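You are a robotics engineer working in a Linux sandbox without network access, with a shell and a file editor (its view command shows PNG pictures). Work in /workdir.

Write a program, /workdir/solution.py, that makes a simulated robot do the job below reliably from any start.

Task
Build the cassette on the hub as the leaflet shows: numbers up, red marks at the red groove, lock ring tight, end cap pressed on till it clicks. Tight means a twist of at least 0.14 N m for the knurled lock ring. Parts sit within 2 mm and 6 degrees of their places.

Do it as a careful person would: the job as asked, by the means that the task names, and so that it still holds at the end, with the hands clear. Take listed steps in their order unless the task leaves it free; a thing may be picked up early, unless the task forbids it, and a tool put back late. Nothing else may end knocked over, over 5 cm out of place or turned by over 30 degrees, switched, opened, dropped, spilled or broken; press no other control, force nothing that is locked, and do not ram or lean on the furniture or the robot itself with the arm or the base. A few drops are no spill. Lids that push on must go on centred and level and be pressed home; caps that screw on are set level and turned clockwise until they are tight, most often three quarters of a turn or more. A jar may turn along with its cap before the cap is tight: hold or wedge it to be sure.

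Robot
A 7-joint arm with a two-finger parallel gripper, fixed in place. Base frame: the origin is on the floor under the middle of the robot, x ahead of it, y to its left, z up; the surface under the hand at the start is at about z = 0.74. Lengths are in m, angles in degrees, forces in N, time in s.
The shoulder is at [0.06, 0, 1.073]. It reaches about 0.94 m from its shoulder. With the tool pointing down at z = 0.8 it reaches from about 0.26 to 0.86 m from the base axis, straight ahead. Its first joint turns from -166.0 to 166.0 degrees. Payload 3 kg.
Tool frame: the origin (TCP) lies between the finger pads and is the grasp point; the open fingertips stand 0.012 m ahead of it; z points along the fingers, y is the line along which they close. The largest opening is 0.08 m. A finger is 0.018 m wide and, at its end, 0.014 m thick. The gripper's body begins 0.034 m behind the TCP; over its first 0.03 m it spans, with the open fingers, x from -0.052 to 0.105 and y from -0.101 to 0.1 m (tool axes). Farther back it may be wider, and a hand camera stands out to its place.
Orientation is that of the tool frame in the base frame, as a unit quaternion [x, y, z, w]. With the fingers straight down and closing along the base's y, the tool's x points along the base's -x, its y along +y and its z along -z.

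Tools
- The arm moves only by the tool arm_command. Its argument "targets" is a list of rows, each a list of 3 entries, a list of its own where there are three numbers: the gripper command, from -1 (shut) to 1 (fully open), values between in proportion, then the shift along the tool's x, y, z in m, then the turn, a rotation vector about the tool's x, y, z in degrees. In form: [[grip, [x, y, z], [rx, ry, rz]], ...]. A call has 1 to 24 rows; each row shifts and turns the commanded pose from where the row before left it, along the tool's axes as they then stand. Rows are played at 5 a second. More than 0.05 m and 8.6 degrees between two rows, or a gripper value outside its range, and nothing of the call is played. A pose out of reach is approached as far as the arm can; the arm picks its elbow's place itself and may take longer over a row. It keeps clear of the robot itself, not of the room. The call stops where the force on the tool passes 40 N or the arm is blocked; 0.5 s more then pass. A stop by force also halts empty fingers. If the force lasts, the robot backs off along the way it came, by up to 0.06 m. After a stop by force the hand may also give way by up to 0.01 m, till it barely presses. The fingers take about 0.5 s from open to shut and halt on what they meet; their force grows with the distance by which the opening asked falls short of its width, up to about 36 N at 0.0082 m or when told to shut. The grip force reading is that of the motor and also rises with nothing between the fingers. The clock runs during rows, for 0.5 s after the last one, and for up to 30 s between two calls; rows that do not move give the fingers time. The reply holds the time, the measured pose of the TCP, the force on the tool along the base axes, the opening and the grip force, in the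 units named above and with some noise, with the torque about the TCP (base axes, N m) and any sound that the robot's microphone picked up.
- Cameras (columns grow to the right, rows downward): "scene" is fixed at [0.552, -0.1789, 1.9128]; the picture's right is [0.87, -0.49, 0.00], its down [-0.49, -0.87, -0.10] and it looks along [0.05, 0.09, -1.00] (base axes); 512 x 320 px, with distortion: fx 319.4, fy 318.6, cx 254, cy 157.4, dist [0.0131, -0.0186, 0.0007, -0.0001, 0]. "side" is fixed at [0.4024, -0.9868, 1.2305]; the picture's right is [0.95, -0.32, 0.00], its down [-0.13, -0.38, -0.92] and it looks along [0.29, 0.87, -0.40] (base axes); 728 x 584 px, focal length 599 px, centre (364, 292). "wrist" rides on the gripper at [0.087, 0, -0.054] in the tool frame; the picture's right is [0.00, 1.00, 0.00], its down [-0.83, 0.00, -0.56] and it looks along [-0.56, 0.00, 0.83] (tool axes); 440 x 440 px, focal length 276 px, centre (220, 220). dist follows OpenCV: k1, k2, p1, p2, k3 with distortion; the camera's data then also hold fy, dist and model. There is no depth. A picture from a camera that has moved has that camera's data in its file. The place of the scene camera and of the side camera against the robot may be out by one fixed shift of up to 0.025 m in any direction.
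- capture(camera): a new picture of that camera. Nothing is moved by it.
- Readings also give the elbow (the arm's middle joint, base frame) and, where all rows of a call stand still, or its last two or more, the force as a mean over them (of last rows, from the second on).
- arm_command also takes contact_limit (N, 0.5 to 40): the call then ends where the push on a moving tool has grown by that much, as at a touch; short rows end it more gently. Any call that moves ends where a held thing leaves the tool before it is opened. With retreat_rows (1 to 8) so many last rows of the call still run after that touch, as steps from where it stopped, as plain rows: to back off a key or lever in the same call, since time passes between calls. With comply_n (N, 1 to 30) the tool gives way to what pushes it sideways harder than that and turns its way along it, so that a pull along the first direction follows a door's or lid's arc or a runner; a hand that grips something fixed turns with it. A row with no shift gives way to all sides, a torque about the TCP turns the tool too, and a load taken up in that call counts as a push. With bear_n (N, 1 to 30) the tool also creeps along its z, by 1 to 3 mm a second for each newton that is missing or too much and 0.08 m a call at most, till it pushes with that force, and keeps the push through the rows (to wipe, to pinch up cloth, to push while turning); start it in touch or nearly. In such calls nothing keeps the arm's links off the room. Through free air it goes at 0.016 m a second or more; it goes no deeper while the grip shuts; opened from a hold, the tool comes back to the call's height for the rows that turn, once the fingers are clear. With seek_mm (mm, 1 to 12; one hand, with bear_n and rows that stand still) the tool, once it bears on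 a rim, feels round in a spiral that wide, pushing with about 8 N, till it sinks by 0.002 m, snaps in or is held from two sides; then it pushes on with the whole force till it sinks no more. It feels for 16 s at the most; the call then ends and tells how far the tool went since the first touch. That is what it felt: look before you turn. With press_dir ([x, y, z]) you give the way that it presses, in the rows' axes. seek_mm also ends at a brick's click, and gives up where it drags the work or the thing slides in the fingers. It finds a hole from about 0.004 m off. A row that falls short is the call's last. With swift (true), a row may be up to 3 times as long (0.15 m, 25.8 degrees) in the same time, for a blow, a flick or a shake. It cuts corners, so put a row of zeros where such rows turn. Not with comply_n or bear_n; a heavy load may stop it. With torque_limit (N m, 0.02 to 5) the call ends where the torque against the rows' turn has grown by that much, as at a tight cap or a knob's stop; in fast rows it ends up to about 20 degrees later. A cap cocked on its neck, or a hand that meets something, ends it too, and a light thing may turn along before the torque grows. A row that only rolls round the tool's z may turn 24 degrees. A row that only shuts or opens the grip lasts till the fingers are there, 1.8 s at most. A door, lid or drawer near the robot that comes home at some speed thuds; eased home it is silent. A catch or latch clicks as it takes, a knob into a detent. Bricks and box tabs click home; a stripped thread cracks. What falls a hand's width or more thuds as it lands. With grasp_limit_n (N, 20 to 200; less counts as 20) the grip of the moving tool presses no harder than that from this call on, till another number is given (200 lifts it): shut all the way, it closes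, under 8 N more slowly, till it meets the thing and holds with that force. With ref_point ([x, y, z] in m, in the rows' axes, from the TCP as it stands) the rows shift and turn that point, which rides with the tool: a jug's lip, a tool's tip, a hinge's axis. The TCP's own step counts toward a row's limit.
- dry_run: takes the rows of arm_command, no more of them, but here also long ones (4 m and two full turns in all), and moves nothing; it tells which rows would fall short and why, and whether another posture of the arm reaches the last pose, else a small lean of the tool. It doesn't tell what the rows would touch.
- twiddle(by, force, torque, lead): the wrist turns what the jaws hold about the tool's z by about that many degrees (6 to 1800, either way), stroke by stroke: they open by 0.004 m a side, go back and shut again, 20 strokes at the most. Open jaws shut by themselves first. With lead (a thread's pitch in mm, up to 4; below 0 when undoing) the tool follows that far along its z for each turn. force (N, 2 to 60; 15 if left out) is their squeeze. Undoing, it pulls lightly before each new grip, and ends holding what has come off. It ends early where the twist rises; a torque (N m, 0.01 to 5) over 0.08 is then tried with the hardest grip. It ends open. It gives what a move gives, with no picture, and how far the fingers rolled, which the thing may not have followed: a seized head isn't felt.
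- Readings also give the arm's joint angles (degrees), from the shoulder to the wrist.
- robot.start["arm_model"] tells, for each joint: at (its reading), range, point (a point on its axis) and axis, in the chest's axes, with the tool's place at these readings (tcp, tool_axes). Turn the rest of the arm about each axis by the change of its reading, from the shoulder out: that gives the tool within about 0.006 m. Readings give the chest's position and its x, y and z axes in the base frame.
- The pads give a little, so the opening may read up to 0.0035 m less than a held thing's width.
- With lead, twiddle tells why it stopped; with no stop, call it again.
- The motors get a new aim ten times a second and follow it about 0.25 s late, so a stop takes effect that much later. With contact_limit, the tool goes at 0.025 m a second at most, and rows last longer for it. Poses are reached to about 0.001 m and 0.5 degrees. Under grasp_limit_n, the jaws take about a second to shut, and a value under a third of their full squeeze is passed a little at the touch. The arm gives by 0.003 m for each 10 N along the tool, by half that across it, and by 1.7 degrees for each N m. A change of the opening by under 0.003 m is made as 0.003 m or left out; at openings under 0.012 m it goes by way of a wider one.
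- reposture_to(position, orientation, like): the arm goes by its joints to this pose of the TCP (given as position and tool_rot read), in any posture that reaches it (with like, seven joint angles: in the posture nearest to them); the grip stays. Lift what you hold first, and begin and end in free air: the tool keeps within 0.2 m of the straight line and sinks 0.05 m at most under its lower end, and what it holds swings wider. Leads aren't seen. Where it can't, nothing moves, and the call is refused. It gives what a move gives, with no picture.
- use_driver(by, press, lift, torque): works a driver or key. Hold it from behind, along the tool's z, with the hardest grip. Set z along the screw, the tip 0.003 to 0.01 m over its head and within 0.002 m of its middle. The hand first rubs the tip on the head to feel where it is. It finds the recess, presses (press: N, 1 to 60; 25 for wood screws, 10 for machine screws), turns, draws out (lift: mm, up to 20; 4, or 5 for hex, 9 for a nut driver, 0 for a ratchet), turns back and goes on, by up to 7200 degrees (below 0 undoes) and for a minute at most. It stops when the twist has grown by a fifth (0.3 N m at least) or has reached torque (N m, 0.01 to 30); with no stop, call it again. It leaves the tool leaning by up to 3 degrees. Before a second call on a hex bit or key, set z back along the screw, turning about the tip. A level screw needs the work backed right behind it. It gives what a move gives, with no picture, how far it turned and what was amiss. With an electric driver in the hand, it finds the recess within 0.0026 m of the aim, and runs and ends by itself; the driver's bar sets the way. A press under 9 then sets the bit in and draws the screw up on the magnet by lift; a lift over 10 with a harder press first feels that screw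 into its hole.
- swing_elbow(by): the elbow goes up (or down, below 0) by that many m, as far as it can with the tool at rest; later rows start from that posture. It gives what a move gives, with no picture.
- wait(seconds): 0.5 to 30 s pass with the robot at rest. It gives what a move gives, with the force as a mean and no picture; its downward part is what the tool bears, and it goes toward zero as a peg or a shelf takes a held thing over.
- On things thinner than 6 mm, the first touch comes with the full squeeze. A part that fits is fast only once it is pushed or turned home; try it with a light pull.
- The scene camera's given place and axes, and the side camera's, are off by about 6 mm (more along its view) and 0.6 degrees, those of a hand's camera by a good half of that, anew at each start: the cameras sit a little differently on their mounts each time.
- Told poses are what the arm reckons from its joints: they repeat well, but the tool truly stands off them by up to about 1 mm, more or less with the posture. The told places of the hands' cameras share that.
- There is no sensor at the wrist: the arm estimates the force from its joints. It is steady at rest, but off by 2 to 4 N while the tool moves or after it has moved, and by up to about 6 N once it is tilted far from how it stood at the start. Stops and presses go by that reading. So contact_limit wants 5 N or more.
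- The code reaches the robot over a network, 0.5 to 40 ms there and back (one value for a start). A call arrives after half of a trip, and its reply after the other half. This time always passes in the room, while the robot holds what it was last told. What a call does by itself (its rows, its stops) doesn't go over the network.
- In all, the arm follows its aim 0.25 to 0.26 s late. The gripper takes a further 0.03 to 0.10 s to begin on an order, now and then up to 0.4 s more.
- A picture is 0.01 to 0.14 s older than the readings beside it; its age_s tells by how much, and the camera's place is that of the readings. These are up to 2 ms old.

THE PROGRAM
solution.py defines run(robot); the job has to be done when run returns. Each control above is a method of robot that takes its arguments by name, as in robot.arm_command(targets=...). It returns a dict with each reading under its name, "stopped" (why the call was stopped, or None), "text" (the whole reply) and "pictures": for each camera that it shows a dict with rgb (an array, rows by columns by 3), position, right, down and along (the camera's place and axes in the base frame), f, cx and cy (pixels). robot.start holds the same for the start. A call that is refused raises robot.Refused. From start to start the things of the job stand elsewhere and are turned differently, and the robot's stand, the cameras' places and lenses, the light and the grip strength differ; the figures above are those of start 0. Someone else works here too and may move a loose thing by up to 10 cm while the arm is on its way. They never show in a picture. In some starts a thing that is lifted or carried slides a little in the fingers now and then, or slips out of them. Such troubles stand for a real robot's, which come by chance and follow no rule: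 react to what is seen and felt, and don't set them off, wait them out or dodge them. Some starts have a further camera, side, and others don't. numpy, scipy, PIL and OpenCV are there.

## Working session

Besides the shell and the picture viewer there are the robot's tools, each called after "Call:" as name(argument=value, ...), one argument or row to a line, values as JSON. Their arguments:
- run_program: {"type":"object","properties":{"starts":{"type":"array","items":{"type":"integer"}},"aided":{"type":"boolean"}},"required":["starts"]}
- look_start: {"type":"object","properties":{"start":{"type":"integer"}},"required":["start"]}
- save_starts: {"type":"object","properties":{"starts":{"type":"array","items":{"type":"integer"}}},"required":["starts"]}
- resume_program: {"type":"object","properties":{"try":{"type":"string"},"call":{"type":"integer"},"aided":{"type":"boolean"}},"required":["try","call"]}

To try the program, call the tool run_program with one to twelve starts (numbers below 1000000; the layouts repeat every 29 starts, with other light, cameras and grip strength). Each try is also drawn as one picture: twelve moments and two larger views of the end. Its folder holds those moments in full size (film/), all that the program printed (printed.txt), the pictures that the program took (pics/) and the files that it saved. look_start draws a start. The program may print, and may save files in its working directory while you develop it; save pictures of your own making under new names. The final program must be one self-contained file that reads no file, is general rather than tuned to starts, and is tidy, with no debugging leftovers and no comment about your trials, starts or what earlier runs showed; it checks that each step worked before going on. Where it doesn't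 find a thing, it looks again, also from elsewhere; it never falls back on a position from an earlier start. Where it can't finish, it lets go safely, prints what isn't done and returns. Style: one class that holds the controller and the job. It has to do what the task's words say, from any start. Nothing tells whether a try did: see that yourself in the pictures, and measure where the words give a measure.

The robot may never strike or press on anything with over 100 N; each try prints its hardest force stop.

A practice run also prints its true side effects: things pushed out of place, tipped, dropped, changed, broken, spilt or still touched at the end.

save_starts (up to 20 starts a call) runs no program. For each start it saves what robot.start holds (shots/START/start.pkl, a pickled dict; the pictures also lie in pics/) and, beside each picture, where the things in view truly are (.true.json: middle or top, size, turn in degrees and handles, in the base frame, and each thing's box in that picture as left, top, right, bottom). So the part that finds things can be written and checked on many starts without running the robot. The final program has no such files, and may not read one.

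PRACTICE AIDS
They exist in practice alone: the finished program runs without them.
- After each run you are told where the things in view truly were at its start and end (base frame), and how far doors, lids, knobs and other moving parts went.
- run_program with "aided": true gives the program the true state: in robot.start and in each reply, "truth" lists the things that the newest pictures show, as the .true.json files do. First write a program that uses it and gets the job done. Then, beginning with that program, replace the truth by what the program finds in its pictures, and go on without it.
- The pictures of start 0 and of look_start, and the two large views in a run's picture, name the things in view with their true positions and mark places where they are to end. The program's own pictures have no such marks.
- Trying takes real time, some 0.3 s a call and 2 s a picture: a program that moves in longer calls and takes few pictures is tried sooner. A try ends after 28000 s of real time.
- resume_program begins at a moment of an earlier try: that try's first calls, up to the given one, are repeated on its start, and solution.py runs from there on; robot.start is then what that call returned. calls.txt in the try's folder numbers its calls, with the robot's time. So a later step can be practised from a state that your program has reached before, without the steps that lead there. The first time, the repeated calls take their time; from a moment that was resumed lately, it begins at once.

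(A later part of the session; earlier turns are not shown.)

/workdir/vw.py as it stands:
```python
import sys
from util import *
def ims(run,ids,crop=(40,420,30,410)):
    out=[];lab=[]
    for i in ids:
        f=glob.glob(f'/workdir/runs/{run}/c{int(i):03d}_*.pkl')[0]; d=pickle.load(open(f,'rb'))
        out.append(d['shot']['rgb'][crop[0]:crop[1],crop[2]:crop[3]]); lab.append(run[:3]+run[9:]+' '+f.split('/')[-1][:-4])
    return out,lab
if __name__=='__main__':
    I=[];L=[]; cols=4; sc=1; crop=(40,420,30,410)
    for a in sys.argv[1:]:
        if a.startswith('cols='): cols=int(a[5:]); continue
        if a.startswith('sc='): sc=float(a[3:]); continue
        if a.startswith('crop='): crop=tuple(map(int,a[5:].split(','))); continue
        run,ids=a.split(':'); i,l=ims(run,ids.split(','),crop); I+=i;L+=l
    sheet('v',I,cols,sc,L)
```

Call:
run_program(
  starts=[124,125,126,127,128,129,130,131,132,133,134,135],
)

```text
start 124: the program ran to its end; ended at 930 s after 561 calls; force stops 0; side effects: none; picture: runs/045_start124/film.png
truly, at the start (base frame, m): spoke guard middle [0.749, 0.308, 0.765], turned -85.0 degrees; gold shim middle [0.655, 0.22, 0.765], turned -85.0 degrees; thirty-two tooth sprocket middle [0.751, -0.278, 0.765], turned -122.0 degrees; black spacer middle [0.532, 0.069, 0.765], turned -85.0 degrees; twenty-nine tooth sprocket middle [0.772, 0.144, 0.765], turned -35.0 degrees; black spacer middle [0.526, 0.144, 0.765], turned -85.0 degrees; twenty-six tooth sprocket middle [0.773, -0.433, 0.765], turned -67.0 degrees; black spacer middle [0.523, -0.225, 0.765], turned -87.0 degrees; twenty-three tooth sprocket middle [0.628, 0.118, 0.765], turned -110.0 degrees; black spacer middle [0.527, -0.299, 0.765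], turned -87.0 degrees; twenty tooth sprocket middle [0.644, -0.464, 0.765], turned -27.0 degrees; black spacer middle [0.53, -0.374, 0.765], turned -87.0 degrees; eighteen tooth sprocket middle [0.602, 0.326, 0.765], turned -55.0 degrees; black spacer middle [0.534, -0.449, 0.765], turned -87.0 degrees; sixteen tooth sprocket middle [0.613, -0.239, 0.765], turned -142.0 degrees; black spacer middle [0.514, 0.289, 0.765], turned -85.0 degrees
truly, at the end (base frame, m): spoke guard middle [0.6, -0.05, 0.85], turned -120.0 degrees; gold shim middle [0.6, -0.051, 0.853], turned -114.0 degrees; thirty-two tooth sprocket middle [0.6, -0.05, 0.855], turned -90.0 degrees; black spacer middle [0.6, -0.051, 0.882], turned -105.0 degrees; twenty-nine tooth sprocket middle [0.6, -0.05, 0.859], turned -90.0 degrees; black spacer middle [0.599, -0.05, 0.87], turned -145.0 degrees; twenty-six tooth sprocket middle [0.6, -0.05, 0.863], turned -90.0 degrees; black spacer middle [0.6, -0.051, 0.857], turned -38.0 degrees; twenty-three tooth sprocket middle [0.6, -0.05, 0.868], turned -90.0 degrees; black spacer middle [0.6, -0.05, 0.865], turned -38.0 degrees; twenty tooth sprocket middle [0.6, -0.05, 0.872], turned -90.0 degrees; black spacer middle [0.6, -0.05, 0.861], turned -38.0 degrees; eighteen tooth sprocket middle [0.6, -0.05, 0.876], turned -90.0 degrees; black spacer middle [0.601, -0.051, 0.874], turned -58.0 degrees; sixteen tooth sprocket middle [0.599, -0.05, 0.88], turned -90.0 degrees; black spacer middle [0.599, -0.051, 0.878], turned -136.0 degrees
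The cassette is built: lock ring tight, end cap clicked on.

start 125: the program ran to its end; ended at 958 s after 594 calls; force stops 0; side effects: none; picture: runs/045_start125/film.png
truly, at the start (base frame, m): spoke guard middle [0.747, 0.372, 0.765], turned -84.0 degrees; gold shim middle [0.656, 0.282, 0.765], turned -84.0 degrees; thirty-two tooth sprocket middle [0.703, -0.165, 0.765], turned -121.0 degrees; black spacer middle [0.536, 0.128, 0.765], turned -84.0 degrees; twenty-nine tooth sprocket middle [0.774, 0.209, 0.765], turned -34.0 degrees; black spacer middle [0.529, 0.203, 0.765], turned -84.0 degrees; twenty-six tooth sprocket middle [0.728, -0.319, 0.765], turned -66.0 degrees; black spacer middle [0.474, -0.116, 0.765], turned -86.0 degrees; twenty-three tooth sprocket middle [0.632, 0.179, 0.765], turned -109.0 degrees; black spacer middle [0.479, -0.19, 0.765], turned -86.0 degrees; twenty tooth sprocket middle [0.6, -0.352, 0.765], turned -26.0 degrees; black spacer middle [0.484, -0.265, 0.765], turned -86.0 degrees; eighteen tooth sprocket middle [0.6, 0.387, 0.765], turned -54.0 degrees; black spacer middle [0.489, -0.34, 0.765], turned -86.0 degrees; sixteen tooth sprocket middle [0.565, -0.128, 0.765], turned -141.0 degrees; black spacer middle [0.514, 0.347, 0.765], turned -84.0 degrees
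truly, at the end (base frame, m): spoke guard middle [0.6, 0.0, 0.85], turned -120.0 degrees; gold shim middle [0.6, 0.0, 0.853], turned -122.0 degrees; thirty-two tooth sprocket middle [0.6, 0.0, 0.855], turned -90.0 degrees; black spacer middle [0.6, 0.0, 0.87], turned -104.0 degrees; twenty-nine tooth sprocket middle [0.6, 0.0, 0.859], turned -90.0 degrees; black spacer middle [0.599, 0.0, 0.865], turned -144.0 degrees; twenty-six tooth sprocket middle [0.6, 0.0, 0.863], turned -90.0 degrees; black spacer middle [0.601, -0.001, 0.882], turned -38.0 degrees; twenty-three tooth sprocket middle [0.6, 0.0, 0.868], turned -90.0 degrees; black spacer middle [0.601, 0.0, 0.857], turned -6.0 degrees; twenty tooth sprocket middle [0.6, 0.0, 0.872], turned -90.0 degrees; black spacer middle [0.6, 0.0, 0.874], turned -6.0 degrees; eighteen tooth sprocket middle [0.6, 0.0, 0.876], turned -90.0 degrees; black spacer middle [0.6, -0.001, 0.878], turned -47.0 degrees; sixteen tooth sprocket middle [0.599, 0.0, 0.88], turned -90.0 degrees; black spacer middle [0.599, 0.0, 0.861], turned -135.0 degrees
The cassette is built: lock ring tight, end cap clicked on.

start 126: the program ran to its end; ended at 1175 s after 667 calls; force stops 4, the hardest at 50 N; side effects: none; picture: runs/045_start126/film.png
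truly, at the start (base frame, m): spoke guard middle [0.671, 0.319, 0.765], turned -95.0 degrees; gold shim middle [0.564, 0.249, 0.765], turned -95.0 degrees; thirty-two tooth sprocket middle [0.612, -0.243, 0.765], turned -101.0 degrees; black spacer middle [0.416, 0.122, 0.765], turned -95.0 degrees; twenty-nine tooth sprocket middle [0.665, 0.154, 0.765], turned -45.0 degrees; black spacer middle [0.423, 0.197, 0.765], turned -95.0 degrees; twenty-six tooth sprocket middle [0.688, -0.379, 0.765], turned -46.0 degrees; black spacer middle [0.38, -0.274, 0.765], turned -66.0 degrees; twenty-three tooth sprocket middle [0.519, 0.153, 0.765], turned -120.0 degrees; black spacer middle [0.41, -0.343, 0.765], turned -66.0 degrees; twenty tooth sprocket middle [0.579, -0.454, 0.765], turned -6.0 degrees; black spacer middle [0.44, -0.411, 0.765], turned -66.0 degrees; eighteen tooth sprocket middle [0.529, 0.363, 0.765], turned -65.0 degrees; black spacer middle [0.47, -0.48, 0.765], turned -66.0 degrees; sixteen tooth sprocket middle [0.47, -0.255, 0.765], turned -121.0 degrees; black spacer middle [0.437, 0.341, 0.765], turned -95.0 degrees
truly, at the end (base frame, m): spoke guard middle [0.6, -0.05, 0.85], turned -120.0 degrees; gold shim middle [0.599, -0.05, 0.853], turned -124.0 degrees; thirty-two tooth sprocket middle [0.6, -0.05, 0.855], turned -90.0 degrees; black spacer middle [0.6, -0.051, 0.878], turned -85.0 degrees; twenty-nine tooth sprocket middle [0.6, -0.05, 0.859], turned -90.0 degrees; black spacer middle [0.599, -0.05, 0.87], turned 175.0 degrees; twenty-six tooth sprocket middle [0.6, -0.05, 0.863], turned -90.0 degrees; black spacer middle [0.601, -0.05, 0.857], turned -7.0 degrees; twenty-three tooth sprocket middle [0.6, -0.05, 0.868], turned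 -90.0 degrees; black spacer middle [0.601, -0.05, 0.865], turned -6.0 degrees; twenty tooth sprocket middle [0.6, -0.05, 0.872], turned -90.0 degrees; black spacer middle [0.601, -0.05, 0.874], turned -6.0 degrees; eighteen tooth sprocket middle [0.6, -0.05, 0.876], turned -90.0 degrees; black spacer middle [0.601, -0.05, 0.861], turned -26.0 degrees; sixteen tooth sprocket middle [0.599, -0.05, 0.88], turned -90.0 degrees; black spacer middle [0.599, -0.051, 0.882], turned -138.0 degrees
The cassette is built: lock ring tight, end cap clicked on.

start 127: the program ran to its end; ended at 1296 s after 991 calls; force stops 0; side effects: none; picture: runs/045_start127/film.png
truly, at the start (base frame, m): spoke guard middle [0.864, 0.317, 0.765], turned -95.0 degrees; gold shim middle [0.757, 0.246, 0.765], turned -95.0 degrees; thirty-two tooth sprocket middle [0.828, -0.207, 0.765], turned -116.0 degrees; black spacer middle [0.61, 0.118, 0.765], turned -95.0 degrees; twenty-nine tooth sprocket middle [0.859, 0.152, 0.765], turned -45.0 degrees; black spacer middle [0.617, 0.193, 0.765], turned -95.0 degrees; twenty-six tooth sprocket middle [0.866, -0.358, 0.765], turned -61.0 degrees; black spacer middle [0.596, -0.177, 0.765], turned -81.0 degrees; twenty-three tooth sprocket middle [0.713, 0.15, 0.765], turned -120.0 degrees; black spacer middle [0.607, -0.251, 0.765], turned -81.0 degrees; twenty tooth sprocket middle [0.741, -0.402, 0.765], turned -21.0 degrees; black spacer middle [0.618, -0.325, 0.765], turned -81.0 degrees; eighteen tooth sprocket middle [0.722, 0.36, 0.765], turned -65.0 degrees; black spacer middle [0.629, -0.399, 0.765], turned -81.0 degrees; sixteen tooth sprocket middle [0.687, -0.182, 0.765], turned -136.0 degrees; black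 spacer middle [0.63, 0.338, 0.765], turned -95.0 degrees
truly, at the end (base frame, m): spoke guard middle [0.7, 0.0, 0.85], turned 180.0 degrees; gold shim middle [0.7, -0.001, 0.853], turned -122.0 degrees; thirty-two tooth sprocket middle [0.7, 0.0, 0.855], turned -90.0 degrees; black spacer middle [0.7, -0.001, 0.882], turned -107.0 degrees; twenty-nine tooth sprocket middle [0.7, 0.0, 0.859], turned -90.0 degrees; black spacer middle [0.699, 0.0, 0.874], turned -155.0 degrees; twenty-six tooth sprocket middle [0.7, 0.0, 0.863], turned -90.0 degrees; black spacer middle [0.7, -0.001, 0.857], turned -101.0 degrees; twenty-three tooth sprocket middle [0.7, 0.0, 0.868], turned -90.0 degrees; black spacer middle [0.701, -0.001, 0.87], turned -34.0 degrees; twenty tooth sprocket middle [0.7, 0.0, 0.872], turned -90.0 degrees; black spacer middle [0.701, 0.0, 0.861], turned -35.0 degrees; eighteen tooth sprocket middle [0.7, 0.0, 0.876], turned -90.0 degrees; black spacer middle [0.7, -0.001, 0.865], turned -60.0 degrees; sixteen tooth sprocket middle [0.699, 0.0, 0.88], turned -90.0 degrees; black spacer middle [0.699, 0.0, 0.878], turned -125.0 degrees
Stopped: the end cap did not click on. Not done: end cap

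start 128: the program ran to its end; ended at 957 s after 589 calls; force stops 0; side effects: none; picture: runs/045_start128/film.png
truly, at the start (base frame, m): spoke guard middle [0.776, 0.262, 0.765], turned -92.0 degrees; gold shim middle [0.674, 0.186, 0.765], turned -92.0 degrees; thirty-two tooth sprocket middle [0.633, -0.323, 0.765], turned -119.0 degrees; black spacer middle [0.533, 0.051, 0.765], turned -92.0 degrees; twenty-nine tooth sprocket middle [0.78, 0.097, 0.765], turned -42.0 degrees; black spacer middle [0.536, 0.126, 0.765], turned -92.0 degrees; twenty-six tooth sprocket middle [0.664, -0.475, 0.765], turned -64.0 degrees; black spacer middle [0.403, -0.281, 0.765], turned -84.0 degrees; twenty-three tooth sprocket middle [0.635, 0.088, 0.765], turned -117.0 degrees; black spacer middle [0.411, -0.355, 0.765], turned -84.0 degrees; twenty tooth sprocket middle [0.537, -0.513, 0.765], turned -24.0 degrees; black spacer middle [0.418, -0.43, 0.765], turned -84.0 degrees; eighteen tooth sprocket middle [0.633, 0.298, 0.765], turned -62.0 degrees; black spacer middle [0.425, -0.505, 0.765], turned -84.0 degrees; sixteen tooth sprocket middle [0.494, -0.29, 0.765], turned -139.0 degrees; black spacer middle [0.542, 0.27, 0.765], turned -92.0 degrees
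truly, at the end (base frame, m): spoke guard middle [0.6, -0.1, 0.85], turned -120.0 degrees; gold shim middle [0.6, -0.101, 0.853], turned -117.0 degrees; thirty-two tooth sprocket middle [0.6, -0.1, 0.855], turned -90.0 degrees; black spacer middle [0.599, -0.1, 0.874], turned -172.0 degrees; twenty-nine tooth sprocket middle [0.6, -0.1, 0.859], turned -90.0 degrees; black spacer middle [0.599, -0.1, 0.861], turned -152.0 degrees; twenty-six tooth sprocket middle [0.6, -0.1, 0.863], turned -90.0 degrees; black spacer middle [0.601, -0.1, 0.865], turned -4.0 degrees; twenty-three tooth sprocket middle [0.6, -0.1, 0.868], turned -90.0 degrees; black spacer middle [0.6, -0.1, 0.87], turned -4.0 degrees; twenty tooth sprocket middle [0.6, -0.1, 0.872], turned -90.0 degrees; black spacer middle [0.601, -0.1, 0.882], turned -35.0 degrees; eighteen tooth sprocket middle [0.6, -0.1, 0.876], turned -90.0 degrees; black spacer middle [0.6, -0.101, 0.878], turned -45.0 degrees; sixteen tooth sprocket middle [0.599, -0.1, 0.88], turned -90.0 degrees; black spacer middle [0.6, -0.1, 0.857], turned -172.0 degrees
The cassette is built: lock ring tight, end cap clicked on.

start 129: the program ran to its end; ended at 953 s after 571 calls; force stops 0; side effects: none; picture: runs/045_start129/film.png
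truly, at the start (base frame, m): spoke guard middle [0.621, 0.204, 0.765], turned -70.0 degrees; gold shim middle [0.556, 0.093, 0.765], turned -70.0 degrees; thirty-two tooth sprocket middle [0.781, -0.307, 0.765], turned -124.0 degrees; black spacer middle [0.478, -0.085, 0.765], turned -70.0 degrees; twenty-nine tooth sprocket middle [0.688, 0.053, 0.765], turned -20.0 degrees; black spacer middle [0.452, -0.015, 0.765], turned -70.0 degrees; twenty-six tooth sprocket middle [0.797, -0.462, 0.765], turned -69.0 degrees; black spacer middle [0.555, -0.245, 0.765], turned -89.0 degrees; twenty-three tooth sprocket middle [0.558, -0.012, 0.765], turned -95.0 degrees; black spacer middle [0.556, -0.32, 0.765], turned -89.0 degrees; twenty tooth sprocket middle [0.667, -0.488, 0.765], turned -29.0 degrees; black spacer middle [0.556, -0.395, 0.765], turned -89.0 degrees; eighteen tooth sprocket middle [0.475, 0.181, 0.765], turned -40.0 degrees; black spacer middle [0.557, -0.47, 0.765], turned -89.0 degrees; sixteen tooth sprocket middle [0.645, -0.263, 0.765], turned -144.0 degrees; black spacer middle [0.401, 0.121, 0.765], turned -70.0 degrees
truly, at the end (base frame, m): spoke guard middle [0.65, -0.15, 0.85], turned -119.0 degrees; gold shim middle [0.65, -0.151, 0.853], turned -106.0 degrees; thirty-two tooth sprocket middle [0.65, -0.15, 0.855], turned -90.0 degrees; black spacer middle [0.651, -0.15, 0.865], turned 11.0 degrees; twenty-nine tooth sprocket middle [0.65, -0.15, 0.859], turned -90.0 degrees; black spacer middle [0.65, -0.151, 0.874], turned -70.0 degrees; twenty-six tooth sprocket middle [0.65, -0.15, 0.863], turned -90.0 degrees; black spacer middle [0.65, -0.151, 0.882], turned -49.0 degrees; twenty-three tooth sprocket middle [0.65, -0.15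, 0.868], turned -90.0 degrees; black spacer middle [0.651, -0.151, 0.861], turned -49.0 degrees; twenty tooth sprocket middle [0.65, -0.15, 0.872], turned -90.0 degrees; black spacer middle [0.65, -0.151, 0.857], turned -49.0 degrees; eighteen tooth sprocket middle [0.65, -0.15, 0.876], turned -90.0 degrees; black spacer middle [0.65, -0.151, 0.87], turned -59.0 degrees; sixteen tooth sprocket middle [0.649, -0.15, 0.88], turned -90.0 degrees; black spacer middle [0.649, -0.151, 0.878], turned -150.0 degrees
The cassette is built: lock ring tight, end cap clicked on.

start 130: the program ran to its end; ended at 962 s after 579 calls; force stops 0; side effects: none; picture: runs/045_start130/film.png
truly, at the start (base frame, m): spoke guard middle [0.757, 0.201, 0.765], turned -102.0 degrees; gold shim middle [0.642, 0.143, 0.765], turned -102.0 degrees; thirty-two tooth sprocket middle [0.721, -0.376, 0.765], turned -115.0 degrees; black spacer middle [0.481, 0.034, 0.765], turned -102.0 degrees; twenty-nine tooth sprocket middle [0.732, 0.037, 0.765], turned -52.0 degrees; black spacer middle [0.497, 0.108, 0.765], turned -102.0 degrees; twenty-six tooth sprocket middle [0.763, -0.526, 0.765], turned -60.0 degrees; black spacer middle [0.488, -0.352, 0.765], turned -80.0 degrees; twenty-three tooth sprocket middle [0.587, 0.053, 0.765], turned -127.0 degrees; black spacer middle [0.501, -0.426, 0.765], turned -80.0 degrees; twenty tooth sprocket middle [0.639, -0.573, 0.765], turned -20.0 degrees; black spacer middle [0.514, -0.5, 0.765], turned -80.0 degrees; eighteen tooth sprocket middle [0.622, 0.261, 0.765], turned -72.0 degrees; black spacer middle [0.528, -0.573, 0.765], turned -80.0 degrees; sixteen tooth sprocket middle [0.579, -0.354, 0.765],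 turned -135.0 degrees; black spacer middle [0.527, 0.25, 0.765], turned -102.0 degrees
truly, at the end (base frame, m): spoke guard middle [0.65, -0.15, 0.85], turned -119.0 degrees; gold shim middle [0.649, -0.15, 0.853], turned -141.0 degrees; thirty-two tooth sprocket middle [0.65, -0.15, 0.855], turned -90.0 degrees; black spacer middle [0.65, -0.151, 0.878], turned -90.0 degrees; twenty-nine tooth sprocket middle [0.65, -0.15, 0.859], turned -90.0 degrees; black spacer middle [0.649, -0.15, 0.882], turned -172.0 degrees; twenty-six tooth sprocket middle [0.65, -0.15, 0.863], turned -90.0 degrees; black spacer middle [0.65, -0.15, 0.857], turned -80.0 degrees; twenty-three tooth sprocket middle [0.65, -0.15, 0.868], turned -90.0 degrees; black spacer middle [0.651, -0.151, 0.865], turned -30.0 degrees; twenty tooth sprocket middle [0.65, -0.15, 0.872], turned -90.0 degrees; black spacer middle [0.65, -0.15, 0.861], turned -30.0 degrees; eighteen tooth sprocket middle [0.65, -0.15, 0.876], turned -90.0 degrees; black spacer middle [0.65, -0.151, 0.87], turned -60.0 degrees; sixteen tooth sprocket middle [0.649, -0.15, 0.88], turned -90.0 degrees; black spacer middle [0.649, -0.151, 0.874], turned -159.0 degrees
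The cassette is built: lock ring tight, end cap clicked on.

start 131: the program ran to its end; ended at 893 s after 534 calls; force stops 0; side effects: none; picture: runs/045_start131/film.png
truly, at the start (base frame, m): spoke guard middle [0.853, 0.219, 0.765], turned -77.0 degrees; gold shim middle [0.774, 0.118, 0.765], turned -77.0 degrees; thirty-two tooth sprocket middle [0.731, -0.388, 0.765], turned -124.0 degrees; black spacer middle [0.672, -0.048, 0.765], turned -77.0 degrees; twenty-nine tooth sprocket middle [0.899, 0.06, 0.765], turned -27.0 degrees; black spacer middle [0.656, 0.025, 0.765], turned -77.0 degrees; twenty-six tooth sprocket middle [0.749, -0.543, 0.765], turned -69.0 degrees; black spacer middle [0.505, -0.328, 0.765], turned -89.0 degrees; twenty-three tooth sprocket middle [0.761, 0.014, 0.765], turned -102.0 degrees; black spacer middle [0.506, -0.403, 0.765], turned -89.0 degrees; twenty tooth sprocket middle [0.619, -0.571, 0.765], turned -29.0 degrees; black spacer middle [0.508, -0.478, 0.765], turned -89.0 degrees; eighteen tooth sprocket middle [0.705, 0.216, 0.765], turned -47.0 degrees; black spacer middle [0.509, -0.553, 0.765], turned -89.0 degrees; sixteen tooth sprocket middle [0.594, -0.345, 0.765], turned -144.0 degrees; black spacer middle [0.624, 0.167, 0.765], turned -77.0 degrees
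truly, at the end (base frame, m): spoke guard middle [0.7, -0.15, 0.85], turned -120.0 degrees; gold shim middle [0.7, -0.15, 0.853], turned -98.0 degrees; thirty-two tooth sprocket middle [0.7, -0.15, 0.855], turned -90.0 degrees; black spacer middle [0.7, -0.151, 0.865], turned -102.0 degrees; twenty-nine tooth sprocket middle [0.7, -0.15, 0.859], turned -90.0 degrees; black spacer middle [0.699, -0.151, 0.861], turned -129.0 degrees; twenty-six tooth sprocket middle [0.7, -0.15, 0.863], turned -90.0 degrees; black spacer middle [0.7, -0.151, 0.874], turned -89.0 degrees; twenty-three tooth sprocket middle [0.7, -0.15, 0.868], turned -90.0 degrees; black spacer middle [0.701, -0.151, 0.87], turned -20.0 degrees; twenty tooth sprocket middle [0.7, -0.15, 0.872], turned -90.0 degrees; black spacer middle [0.7, -0.15, 0.882], turned -49.0 degrees; eighteen tooth sprocket middle [0.7, -0.15, 0.876], turned -90.0 degrees; black spacer middle [0.7, -0.151, 0.878], turned -61.0 degrees; sixteen tooth sprocket middle [0.699, -0.15, 0.88], turned -90.0 degrees; black spacer middle [0.699, -0.15, 0.857], turned -161.0 degrees
The cassette is built: lock ring tight, end cap clicked on.

start 132: the program ran to its end; ended at 1433 s after 829 calls; force stops 3, the hardest at 40 N; side effects: gear on the floor; picture: runs/045_start132/film.png
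truly, at the start (base frame, m): spoke guard middle [0.635, 0.276, 0.765], turned -107.0 degrees; gold shim middle [0.516, 0.228, 0.765], turned -107.0 degrees; thirty-two tooth sprocket middle [0.687, -0.268, 0.765], turned -121.0 degrees; black spacer middle [0.346, 0.134, 0.765], turned -107.0 degrees; twenty-nine tooth sprocket middle [0.597, 0.116, 0.765], turned -57.0 degrees; black spacer middle [0.368, 0.206, 0.765], turned -107.0 degrees; twenty-six tooth sprocket middle [0.714, -0.422, 0.765], turned -66.0 degrees; black spacer middle [0.457, -0.222, 0.765], turned -86.0 degrees; twenty-three tooth sprocket middle [0.454, 0.144, 0.765], turned -132.0 degrees; black spacer middle [0.463, -0.297, 0.765], turned -86.0 degrees; twenty tooth sprocket middle [0.586, -0.457, 0.765], turned -26.0 degrees; black spacer middle [0.469, -0.371, 0.765], turned -86.0 degrees; eighteen tooth sprocket middle [0.505, 0.347, 0.765], turned -77.0 degrees; black spacer middle [0.475, -0.446, 0.765], turned -86.0 degrees; sixteen tooth sprocket middle [0.548, -0.233, 0.765], turned -141.0 degrees; black spacer middle [0.41, 0.344, 0.765], turned -107.0 degrees
truly, at the end (base frame, m): spoke guard middle [0.6, -0.05, 0.85], turned -120.0 degrees; gold shim middle [0.599, -0.051, 0.853], turned -140.0 degrees; thirty-two tooth sprocket middle [0.6, -0.05, 0.855], turned -90.0 degrees; black spacer middle [0.599, -0.05, 0.865], turned -147.0 degrees; twenty-nine tooth sprocket middle [0.6, -0.05, 0.859], turned -90.0 degrees; black spacer middle [0.599, -0.05, 0.878], turned -175.0 degrees; twenty-six tooth sprocket middle [0.6, -0.05, 0.863], turned -90.0 degrees; black spacer middle [0.6, -0.05, 0.87], turned -5.0 degrees; twenty-three tooth sprocket middle [0.6, -0.05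, 0.868], turned -90.0 degrees; black spacer middle [0.601, -0.05, 0.857], turned -5.0 degrees; twenty tooth sprocket middle [0.6, -0.05, 0.872], turned -90.0 degrees; black spacer middle [0.601, -0.051, 0.861], turned -36.0 degrees; eighteen tooth sprocket middle [0.6, -0.05, 0.876], turned -90.0 degrees; black spacer middle [0.6, -0.051, 0.874], turned -45.0 degrees; sixteen tooth sprocket middle [0.599, -0.05, 0.88], turned -90.0 degrees; black spacer middle [0.599, -0.051, 0.882], turned -133.0 degrees
Stopped: the 14T sprocket was not found. Not done: 14T sprocket, 12T sprocket, lock ring, end cap

start 133: the program ran to its end; ended at 988 s after 608 calls; force stops 0; side effects: none; picture: runs/045_start133/film.png
truly, at the start (base frame, m): spoke guard middle [0.784, 0.309, 0.765], turned -96.0 degrees; gold shim middle [0.675, 0.24, 0.765], turned -96.0 degrees; thirty-two tooth sprocket middle [0.742, -0.264, 0.765], turned -129.0 degrees; black spacer middle [0.525, 0.116, 0.765], turned -96.0 degrees; twenty-nine tooth sprocket middle [0.775, 0.144, 0.765], turned -46.0 degrees; black spacer middle [0.534, 0.191, 0.765], turned -96.0 degrees; twenty-six tooth sprocket middle [0.747, -0.419, 0.765], turned -74.0 degrees; black spacer middle [0.521, -0.185, 0.765], turned -94.0 degrees; twenty-three tooth sprocket middle [0.629, 0.145, 0.765], turned -121.0 degrees; black spacer middle [0.517, -0.26, 0.765], turned -94.0 degrees; twenty tooth sprocket middle [0.616, -0.436, 0.765], turned -34.0 degrees; black spacer middle [0.512, -0.335, 0.765], turned -94.0 degrees; eighteen tooth sprocket middle [0.643, 0.355, 0.765], turned -66.0 degrees; black spacer middle [0.507, -0.41, 0.765], turned -94.0 degrees; sixteen tooth sprocket middle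 [0.609, -0.209, 0.765], turned -149.0 degrees; black spacer middle [0.55, 0.335, 0.765], turned -96.0 degrees
truly, at the end (base frame, m): spoke guard middle [0.6, -0.05, 0.85], turned -120.0 degrees; gold shim middle [0.599, -0.05, 0.853], turned -127.0 degrees; thirty-two tooth sprocket middle [0.6, -0.05, 0.855], turned -90.0 degrees; black spacer middle [0.599, -0.05, 0.878], turned -176.0 degrees; twenty-nine tooth sprocket middle [0.6, -0.05, 0.859], turned -90.0 degrees; black spacer middle [0.6, -0.05, 0.874], turned -154.0 degrees; twenty-six tooth sprocket middle [0.6, -0.05, 0.863], turned -90.0 degrees; black spacer middle [0.601, -0.05, 0.857], turned -23.0 degrees; twenty-three tooth sprocket middle [0.6, -0.05, 0.868], turned -90.0 degrees; black spacer middle [0.6, -0.051, 0.87], turned -53.0 degrees; twenty tooth sprocket middle [0.6, -0.05, 0.872], turned -90.0 degrees; black spacer middle [0.6, -0.05, 0.865], turned -23.0 degrees; eighteen tooth sprocket middle [0.6, -0.05, 0.876], turned -90.0 degrees; black spacer middle [0.6, -0.051, 0.882], turned -63.0 degrees; sixteen tooth sprocket middle [0.599, -0.05, 0.88], turned -90.0 degrees; black spacer middle [0.599, -0.05, 0.861], turned -156.0 degrees
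The cassette is built: lock ring tight, end cap clicked on.

start 134: the program ran to its end; ended at 978 s after 612 calls; force stops 0; side effects: none; picture: runs/045_start134/film.png
truly, at the start (base frame, m): spoke guard middle [0.598, 0.344, 0.765], turned -70.0 degrees; gold shim middle [0.532, 0.234, 0.765], turned -70.0 degrees; thirty-two tooth sprocket middle [0.72, -0.29, 0.765], turned -124.0 degrees; black spacer middle [0.454, 0.056, 0.765], turned -70.0 degrees; twenty-nine tooth sprocket middle [0.665, 0.193, 0.765], turned -20.0 degrees; black spacer middle [0.428, 0.127, 0.765], turned -70.0 degrees; twenty-six tooth sprocket middle [0.738, -0.445, 0.765], turned -69.0 degrees; black spacer middle [0.494, -0.229, 0.765], turned -89.0 degrees; twenty-three tooth sprocket middle [0.534, 0.129, 0.765], turned -95.0 degrees; black spacer middle [0.496, -0.304, 0.765], turned -89.0 degrees; twenty tooth sprocket middle [0.608, -0.471, 0.765], turned -29.0 degrees; black spacer middle [0.497, -0.379, 0.765], turned -89.0 degrees; eighteen tooth sprocket middle [0.452, 0.323, 0.765], turned -40.0 degrees; black spacer middle [0.498, -0.454, 0.765], turned -89.0 degrees; sixteen tooth sprocket middle [0.584, -0.246, 0.765], turned -144.0 degrees; black spacer middle [0.378, 0.263, 0.765], turned -70.0 degrees
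truly, at the end (base frame, m): spoke guard middle [0.6, -0.05, 0.85], turned -120.0 degrees; gold shim middle [0.6, -0.051, 0.853], turned -93.0 degrees; thirty-two tooth sprocket middle [0.6, -0.05, 0.855], turned -90.0 degrees; black spacer middle [0.6, -0.051, 0.882], turned -120.0 degrees; twenty-nine tooth sprocket middle [0.6, -0.05, 0.859], turned -90.0 degrees; black spacer middle [0.6, -0.051, 0.874], turned -100.0 degrees; twenty-six tooth sprocket middle [0.6, -0.05, 0.863], turned -90.0 degrees; black spacer middle [0.6, -0.051, 0.865], turned -110.0 degrees; twenty-three tooth sprocket middle [0.6, -0.05, 0.868], turned -90.0 degrees; black spacer middle [0.601, -0.05, 0.861], turned -16.0 degrees; twenty tooth sprocket middle [0.6, -0.05, 0.872], turned -90.0 degrees; black spacer middle [0.601, -0.051, 0.857], turned -22.0 degrees; eighteen tooth sprocket middle [0.6, -0.05, 0.876], turned -90.0 degrees; black spacer middle [0.601, -0.051, 0.87], turned -30.0 degrees; sixteen tooth sprocket middle [0.599, -0.05, 0.88], turned -90.0 degrees; black spacer middle [0.6, -0.051, 0.878], turned -139.0 degrees
The cassette is built: lock ring tight, end cap clicked on.

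start 135: the program ran to its end; ended at 1615 s after 958 calls; force stops 1, the hardest at 40 N; side effects: none; picture: runs/045_start135/film.png
truly, at the start (base frame, m): spoke guard middle [0.688, 0.287, 0.765], turned -95.0 degrees; gold shim middle [0.581, 0.215, 0.765], turned -95.0 degrees; thirty-two tooth sprocket middle [0.629, -0.274, 0.765], turned -134.0 degrees; black spacer middle [0.435, 0.087, 0.765], turned -95.0 degrees; twenty-nine tooth sprocket middle [0.684, 0.122, 0.765], turned -45.0 degrees; black spacer middle [0.441, 0.162, 0.765], turned -95.0 degrees; twenty-six tooth sprocket middle [0.618, -0.429, 0.765], turned -79.0 degrees; black spacer middle [0.417, -0.174, 0.765], turned -99.0 degrees; twenty-three tooth sprocket middle [0.538, 0.119, 0.765], turned -120.0 degrees; black spacer middle [0.405, -0.248, 0.765], turned -99.0 degrees; twenty tooth sprocket middle [0.486, -0.433, 0.765], turned -39.0 degrees; black spacer middle [0.393, -0.322, 0.765], turned -99.0 degrees; eighteen tooth sprocket middle [0.546, 0.329, 0.765], turned -65.0 degrees; black spacer middle [0.381, -0.396, 0.765], turned -99.0 degrees; sixteen tooth sprocket middle [0.502, -0.207, 0.765], turned -154.0 degrees; black spacer middle [0.454, 0.306, 0.765], turned -95.0 degrees
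truly, at the end (base frame, m): spoke guard middle [0.6, -0.1, 0.85], turned -120.0 degrees; gold shim middle [0.599, -0.1, 0.853], turned -121.0 degrees; thirty-two tooth sprocket middle [0.6, -0.1, 0.855], turned -90.0 degrees; black spacer middle [0.6, -0.1, 0.874], turned -105.0 degrees; twenty-nine tooth sprocket middle [0.6, -0.1, 0.859], turned -90.0 degrees; black spacer middle [0.599, -0.1, 0.865], turned 175.0 degrees; twenty-six tooth sprocket middle [0.6, -0.1, 0.863], turned -90.0 degrees; black spacer middle [0.6, -0.101, 0.87], turned -46.0 degrees; twenty-three tooth sprocket middle [0.6, -0.1, 0.868], turned -90.0 degrees; black spacer middle [0.601, -0.1, 0.857], turned -12.0 degrees; twenty tooth sprocket middle [0.6, -0.1, 0.872], turned -90.0 degrees; black spacer middle [0.6, -0.1, 0.861], turned 0.0 degrees; eighteen tooth sprocket middle [0.6, -0.1, 0.876], turned -90.0 degrees; black spacer middle [0.6, -0.101, 0.878], turned -70.0 degrees; sixteen tooth sprocket middle [0.599, -0.1, 0.88], turned -90.0 degrees; black spacer middle [0.6, -0.1, 0.882], turned -138.0 degrees
Stopped: the end cap did not click on. Not done: end cap
```

```bash
cd /workdir && cat lg.sh && python3 ev.py 045 | cut -c1-220 | head -120
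```

```text
#!/bin/sh
# lg.sh run from to : log lines between two picture numbers
awk -v a=$2 -v b=$3 '{s=$0; while(match(s,/\[c[0-9]+\]/)){n=substr(s,RSTART+2,3)+0; s=substr(s,RSTART+RLENGTH)} if(n>=a&&n<=b)print}' /workdir/runs/$1/log.txt | sed 's/  */ /g; s/\[ /[/g; s/\. / /g; s/\.\]/]/g' | cut -c1-${4:-170}

045_start125 [c000]: c20 no posture | c21 I [690.5 55.5 760.4] l1 0.90 | g | c28 I [449.9 90.5 760.3] l1 0.89
045_start125 18T: BLOCKED [-0.1 -0.2 1.5
045_start125 spacer: BLOCKED [-0.2 0.5 -0.7
045_start126 [c000]: no posture | c21 I [540.9 -94.3 759.1] l1 0.87 | g | c28 I [458 -127.3 760.7] l1 0.90
045_start126 lock: STOP stopped in row 4: the force on the tool passed its limi | c157 I [934.2 46.8 754 ] l0 0.01! | c160 I [642.4 -43.5 754 ] l0 0.08! | STOP stopped in row 4: the force on the tool passed its limi | ST
045_start127 32T: BLOCKED [-0.6 0.3 0.2]
045_start127 29T: LOST[826 108 873] | NOTON op 0.0 | c60 I [835.7 154.3 768.2] l13 0.90 | d2.5p9 | BLOCKED [0.1 -0.1 0.1] | BLOCKED [-0.2 -0.2 -0.
045_start127 23T: BLOCKED [-0.5 -0.5 0.1
045_start127 18T: BLOCKED [-0.6 -0.1 -0. | BLOCKED [-0.3 0.1 -0.5 | BLOCKED [-0.5 -0.1 -0.
045_start127 16T: BLOCKED [-0.3 -0.4 -0.
045_start127 14T: BLOCKED [0.2 -0.3 -0.6 | BLOCKED [-1.1 -0 -0.3] | BLOCKED [-0.4 -0.4 -0.
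045_start127 end: == Stopped: the end cap did not click on Not don | PUTBACK
045_start128 spacer: BLOCKED [-0.2 0.3 -0.7
045_start128 12T: LOST[602 -93 895] | c151 NOTON op 35.8
045_start129 16T: NOTON op 66.3 | PUTBACK | c122 I [645.4 -263.3 764.9] l0 0.90 | d11.0p43
045_start129 12T: BLOCKED [-0.5 -0.1 3.4
045_start130 gold: BLOCKED [-0.1 0.4 -0.9
045_start130 spacer: BLOCKED [-0.1 0.6 -0.6
045_start130 16T: BLOCKED [-0.3 -0.5 1 ]
045_start130 14T: BLOCKED [-0.8 -0.5 0.2
045_start130 lock: STOP the grip shut on nothing [649.3 -147.7 900.1] [0.4, 0.8
045_start131 20T: BLOCKED [-0.8 -0.4 1.9
045_start132 spacer: LOST[599 -51 916] | NOTON op 33.3
045_start132 14T: LOST[598 -40 924] | NOTON op 42.9 | c140 I [600.9 -46.1 884.4] l12 0.27 | c143 I [524.2 102.9 754.3] l1 0.63 | d2.5p30 | LOST[525 103 756] | take failed op 42.9 | STOP stopped in row 2: the force on the
045_start133 gold: BLOCKED [-0.3 0.4 -0.5
045_start133 26T: BLOCKED [-0.1 0.2 0.6]
045_start133 14T: BLOCKED [-1 -0.7 0.3] | BLOCKED [-0.3 0 0.8] | BLOCKED [0.2 0.2 0.8]
045_start134 20T: BLOCKED [-0.6 -0.9 0 ]
045_start134 16T: BLOCKED [-0.5 -0.7 0.3
045_start134 12T: BLOCKED [-1.3 -0.3 3.3
045_start135 spacer: LOST[525 -199 870] | NOTON op 34.7 | c48 I [480.2 -240.2 762.9] l25 0.86 | d13.0p30
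045_start135 26T: c70 mark differs | c73 I [618.3 -429.3 765.5] l0 0.91 | d5.5p30
045_start135 18T: BLOCKED [-0.2 -0.3 1.6
045_start135 spacer: STOP stopped in row 1: the force on the tool passed its limi
045_start135 14T: BLOCKED [-0.3 -0.1 -0. | BLOCKED [-0.3 -0.1 -0.
045_start135 end: c175 not at hover | c178 I [348 37.7 759.9] l1 0.89 | g | take failed op 12.1 | c183 I [347.9 37.9 760.5] l1 0.90 | g | take failed op 12.5 | g | take failed op 12.5 | c196 I [347.9 37.8 760.7] l1 0.88 
```

```bash
cd /workdir && ls runs/045_start127 | head -20; awk '/^\* end cap/,0' runs/045_start127/log.txt | cut -c1-190 | head -120
```

```text
c000_00_tour.pkl
c001_00_tour.pkl
c002_00_tour.pkl
c003_00_get_bearings.pkl
c004_00_get_bearings.pkl
c005_00_view.pkl
c006_00_view.pkl
c007_00_view.pkl
c008_00_view.pkl
c009_00_search.pkl
c010_00_inspect.pkl
c011_00_inspect.pkl
c012_00_free_spot.pkl
c013_00_home_in.pkl
c014_00_home_in.pkl
c015_00_take.pkl
c016_00_search.pkl
c017_00_inspect.pkl
c018_00_inspect.pkl
c019_00_search.pkl
* end cap 921.4
      [c187]    hunches [(505, 58, 759, 0.87), (681, 94, 754, 0.55)]
      [c188]      [c189]    INSPECT [505.  58. 759.] -> [505.   58.2 761.1] lean 1 sc 0.90 True
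  grip end cap cost 0.14 depth 10.0 room 44 73.9 yaw 0 pitch -0
      [c190]      [c191]    hover [505.8  58.2 759.3] d [ 0.8 -0.  -1.8] [-0.9 -0.1 -0.8] lean 0.0 sc 0.89 0.87
    down [-0.2 -0.1  0.2] F [0.3, -1.1, 0.3]
    op 19.7 21.4
      [c192]    held [ 1.  -0.   0.1] [-0.1  0.1  0. ] sc [0.87 0.88] op 19.7
      [c193]    held [ 0.   0.1 -0.1] [-0.2 -0.2 -0. ] sc [0.85 0.85] op 19.7
    axis [-0.3  0.6]
    cap [ 0.5  0.7 20.8] 13.7 [-4.1, 1.5, 13.9] False
      [c194]    held [-0.1  0.   0. ] [ 0.  -0.2  0. ] sc [0.84 0.84] op 19.7
    axis [-0.2  0.6]
    cap [ 0.1  0.4 21. ] 13.7 [-3.0, 0.6, 14.4] False
      [c195]    held [-0.1 -0.   0.1] [-0.  -0.5 -0. ] sc [0.85 0.85] op 19.7
    axis [-0.2  0.7]
    cap [ 0.1  0.3 20.8] 13.7 [-4.0, 0.4, 13.5] False
      [c196]    held [ 0.  -0.  -0.1] [-0.1 -0.3 -0. ] sc [0.85 0.85] op 19.7
    axis [-0.1  0.6]
    cap [ 0.2  0.5 21. ] 13.7 [-6.0, -0.8, 14.8] False
      [c197]    held [-0.1  0.1  0.1] [-0.2 -0.4 -0. ] sc [0.85 0.85] op 19.7
    axis [-0.3  0.6]
    cap [ 0.2  0.4 21.2] 13.7 [-4.0, -0.6, 13.8] False
      [c198]    held [-0. -0. -0.] [-0.  0.  0.] sc [0.85 0.85] op 19.7
    axis [-1. -0.]
    cap [ 0.5  0.7 20.9] 13.7 [-2.8, 1.8, 14.3] False
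      [c199]    held [-0.5  0.1  0.2] [-0.1 -3.7 -0. ] sc [0.85 0.85] op 19.7
    axis [-0.4  0.5]
    cap [ 0.5  0.2 21.6] 13.7 [-5.1, 0.4, 16.7] False
      [c200]    held [ 0. -0.  0.] [-0.1 -0.5 -0. ] sc [0.84 0.84] op 19.7
    axis [-0.4  0.3]
    cap [ 0.2  0.6 21.8] 13.7 [-5.5, 0.0, 15.5] False
      [c201]    held [-0.2 -0.   0.1] [ 0.1 -0.9  0. ] sc [0.83 0.83] op 19.7
    axis [-0.7  0.4]
    cap [ 0.2  0.3 22. ] 13.7 [-3.7, 0.5, 15.8] False
      [c202]    held [-0.2  0.   0.1] [ 0.2 -0.4  0. ] sc [0.84 0.84] op 19.7
    axis [-0.2  0.7]
    cap [ 0.1  0.3 22.3] 13.7 [-7.5, -1.1, 16.0] False
      [c203]    held [ 0.2 -0.  -0.2] [ 0. -0. -0.] sc [0.84 0.84] op 19.7
    axis [-0.8  0.3]
    cap [ 0.3  0.6 22.1] 13.7 [-6.3, -0.6, 15.7] False
      [c204]    held [-0. -0.  0.] [-0.1 -0.5 -0. ] sc [0.85 0.85] op 19.7
    axis [-0.6  0.3]
    cap [ 0.1  0.6 22.1] 13.7 [-3.7, 0.6, 15.5] False
      [c205]    held [-0.5  0.   0.4] [ 0.2 -0.7  0. ] sc [0.83 0.83] op 19.7
    axis [-0.3  0.5]
    cap [ 0.2  0.2 22.6] 13.7 [-7.6, -0.9, 19.0] False
      [c206]    held [-0.1 -0.   0.1] [ 0.1 -0.  -0. ] sc [0.84 0.84] op 19.7
    axis [-0.6  0.3]
    cap [-0.1  0.4 22.8] 13.7 [-7.9, -1.8, 19.6] False
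      [c207]    held [ 0.1  0.  -0.1] [ 0.2 -0.1  0. ] sc [0.84 0.84] op 19.7
    axis [-0.4  0.4]
    cap [ 0.   0.4 22.6] 13.7 [-8.9, -2.1, 19.6] False
      [c208]    held [-0.4 -0.   0.3] [ 0.2  0.5 -0. ] sc [0.84 0.84] op 19.7
    axis [-0.2  0.3]
    cap [-0.3  0.5 22.6] 13.7 [-7.9, -1.3, 17.9] False
      [c209]    held [-0.2  0.   0.2] [ 0.2 -0.1  0. ] sc [0.84 0.84] op 19.7
    axis [-0.5  0.6]
    cap [-0.1 -0.  22.8] 13.7 [-7.6, -1.4, 18.2] False
      [c210]    held [ 0.1 -0.  -0.1] [ 0.1 -0.   0. ] sc [0.84 0.84] op 19.7
    axis [-0.3  0.4]
    cap [-0.1  0.3 22.9] 13.7 [-6.7, -1.1, 18.0] False
Stopped: the end cap did not click on. Not done: end cap
    PUTBACK
    STOP stopped in row 7: the force on the tool changed by as much as was asked; th [506.8  58.2 761.7] [-0.9, -0.7, 0.7]
```

```bash
cd /workdir && grep -h "    cap " runs/04[345]_start*/log.txt | grep True | awk '{print}' | cut -c1-100 | head -50; echo; awk '/^\* lock ring/,/^\* end cap/' runs/045_start127/log.txt | cut -c1-190; python3 vw.py 045_start127:191,193,194,210 cols=2 sc=1.5
```

```text
    cap [-0.6 -0.3 21.9] 15.2 [-6.3, 0.4, 15.0] True
    cap [ 1.2  0.9 22.2] 16.7 [-1.4, 2.2, 10.7] True
    cap [ 1.2  0.9 22.1] 16.7 [-1.7, 1.1, 10.9] True
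    cap [ 0.4  0.7 20.9] 15.2 [-2.1, 1.9, 11.4] True
    cap [ 0.9  0.7 22.6] 15.2 [-1.3, 2.5, 14.9] True
    cap [-0.6 -0.6 21.3] 15.2 [-5.0, 0.4, 16.7] True
    cap [ 1.1  1.2 22.6] 15.2 [-4.0, 4.2, 12.9] True
    cap [ 0.4  0.2 22.7] 16.7 [-4.1, 2.4, 14.4] True
    cap [ 1.3  1.1 22.1] 16.7 [-1.6, 2.9, 14.1] True
    cap [ 1.5  1.1 21.9] 15.2 [1.2, 4.1, 11.4] True
    cap [ 0.8  0.3 22.6] 16.7 [-2.2, 2.5, 12.1] True
    cap [ 1.3  1.5 22. ] 15.2 [1.1, 3.2, 13.8] True
    cap [ 0.7  0.6 22.3] 16.7 [-2.5, 2.4, 13.9] True
    cap [ 1.4  1.4 21.6] 15.2 [1.7, 3.7, 11.7] True
    cap [ 1.7  0.9 22.3] 15.2 [2.4, 3.3, 14.0] True
    cap [ 1.6  0.8 21.7] 15.2 [0.5, 3.9, 14.0] True
    cap [ 0.8  0.4 22. ] 15.2 [-0.2, 3.2, 11.3] True
    cap [ 1.3  1.  22.2] 15.2 [-2.6, 1.1, 11.7] True
    cap [ 1.9  1.1 21.1] 13.7 [0.8, 0.3, 14.5] True
    cap [ 1.8  1.1 21.4] 15.2 [2.6, 2.2, 11.7] True

* lock ring 779.8
      [c179]    hunches [(548, -61, 756, 0.83), (684, -18, 754, 0.55)]
      [c180]      [c181]    INSPECT [548. -61. 756.] -> [549.  -60.5 752.9] lean 2 sc 0.84 True
  grip lock ring cost 0.07 depth 7.0 room 26 45.3 yaw -1 pitch -0
      [c182]      [c183]    hover [548.2 -60.2 753. ] d [-0.7  0.3  0.1] [-0.8  0.3 -1.1] lean 0.0 sc 0.84 0.81
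    down [ 0.3 -0.3  0.4] F [-0.5, -0.9, 0.4]
    op 38.8 19.2
      [c184]    held [ 1.1 -0.2  0. ] [-0.  -0.6 -0. ] sc [0.84 0.84] op 38.8
      [c185]    held [ 0.2 -0.  -0.2] [-0.1 -0.1 -0. ] sc [0.81 0.81] op 38.8
    axis [-1.5 -0.6]
    ring at [ 0.2  0.4 13.9] [1.4, 0.4, 0.6]
    tw [ 0.6  0.6 11.7] 360.0
    tw [ 0.8  0.4 10.2] 360.0
    STOP the twist at the wrist rose to the torque asked for [700.2   0.5 907.3] [0.7, -0.7, 0.5]
    tw [ 1.1  0.8 10.6] 258.0
    STOP the twist at the wrist rose to the torque asked for [699.8   0.2 907.7] [-1.3, -1.5, 2.0]
    tw [ 0.7  0.5 11. ] 2.0
      [c186]    seat [ 0.1 -0.5 -0. ] [ 0. -0. -0.] sc 0.85 True
* end cap 921.4
```

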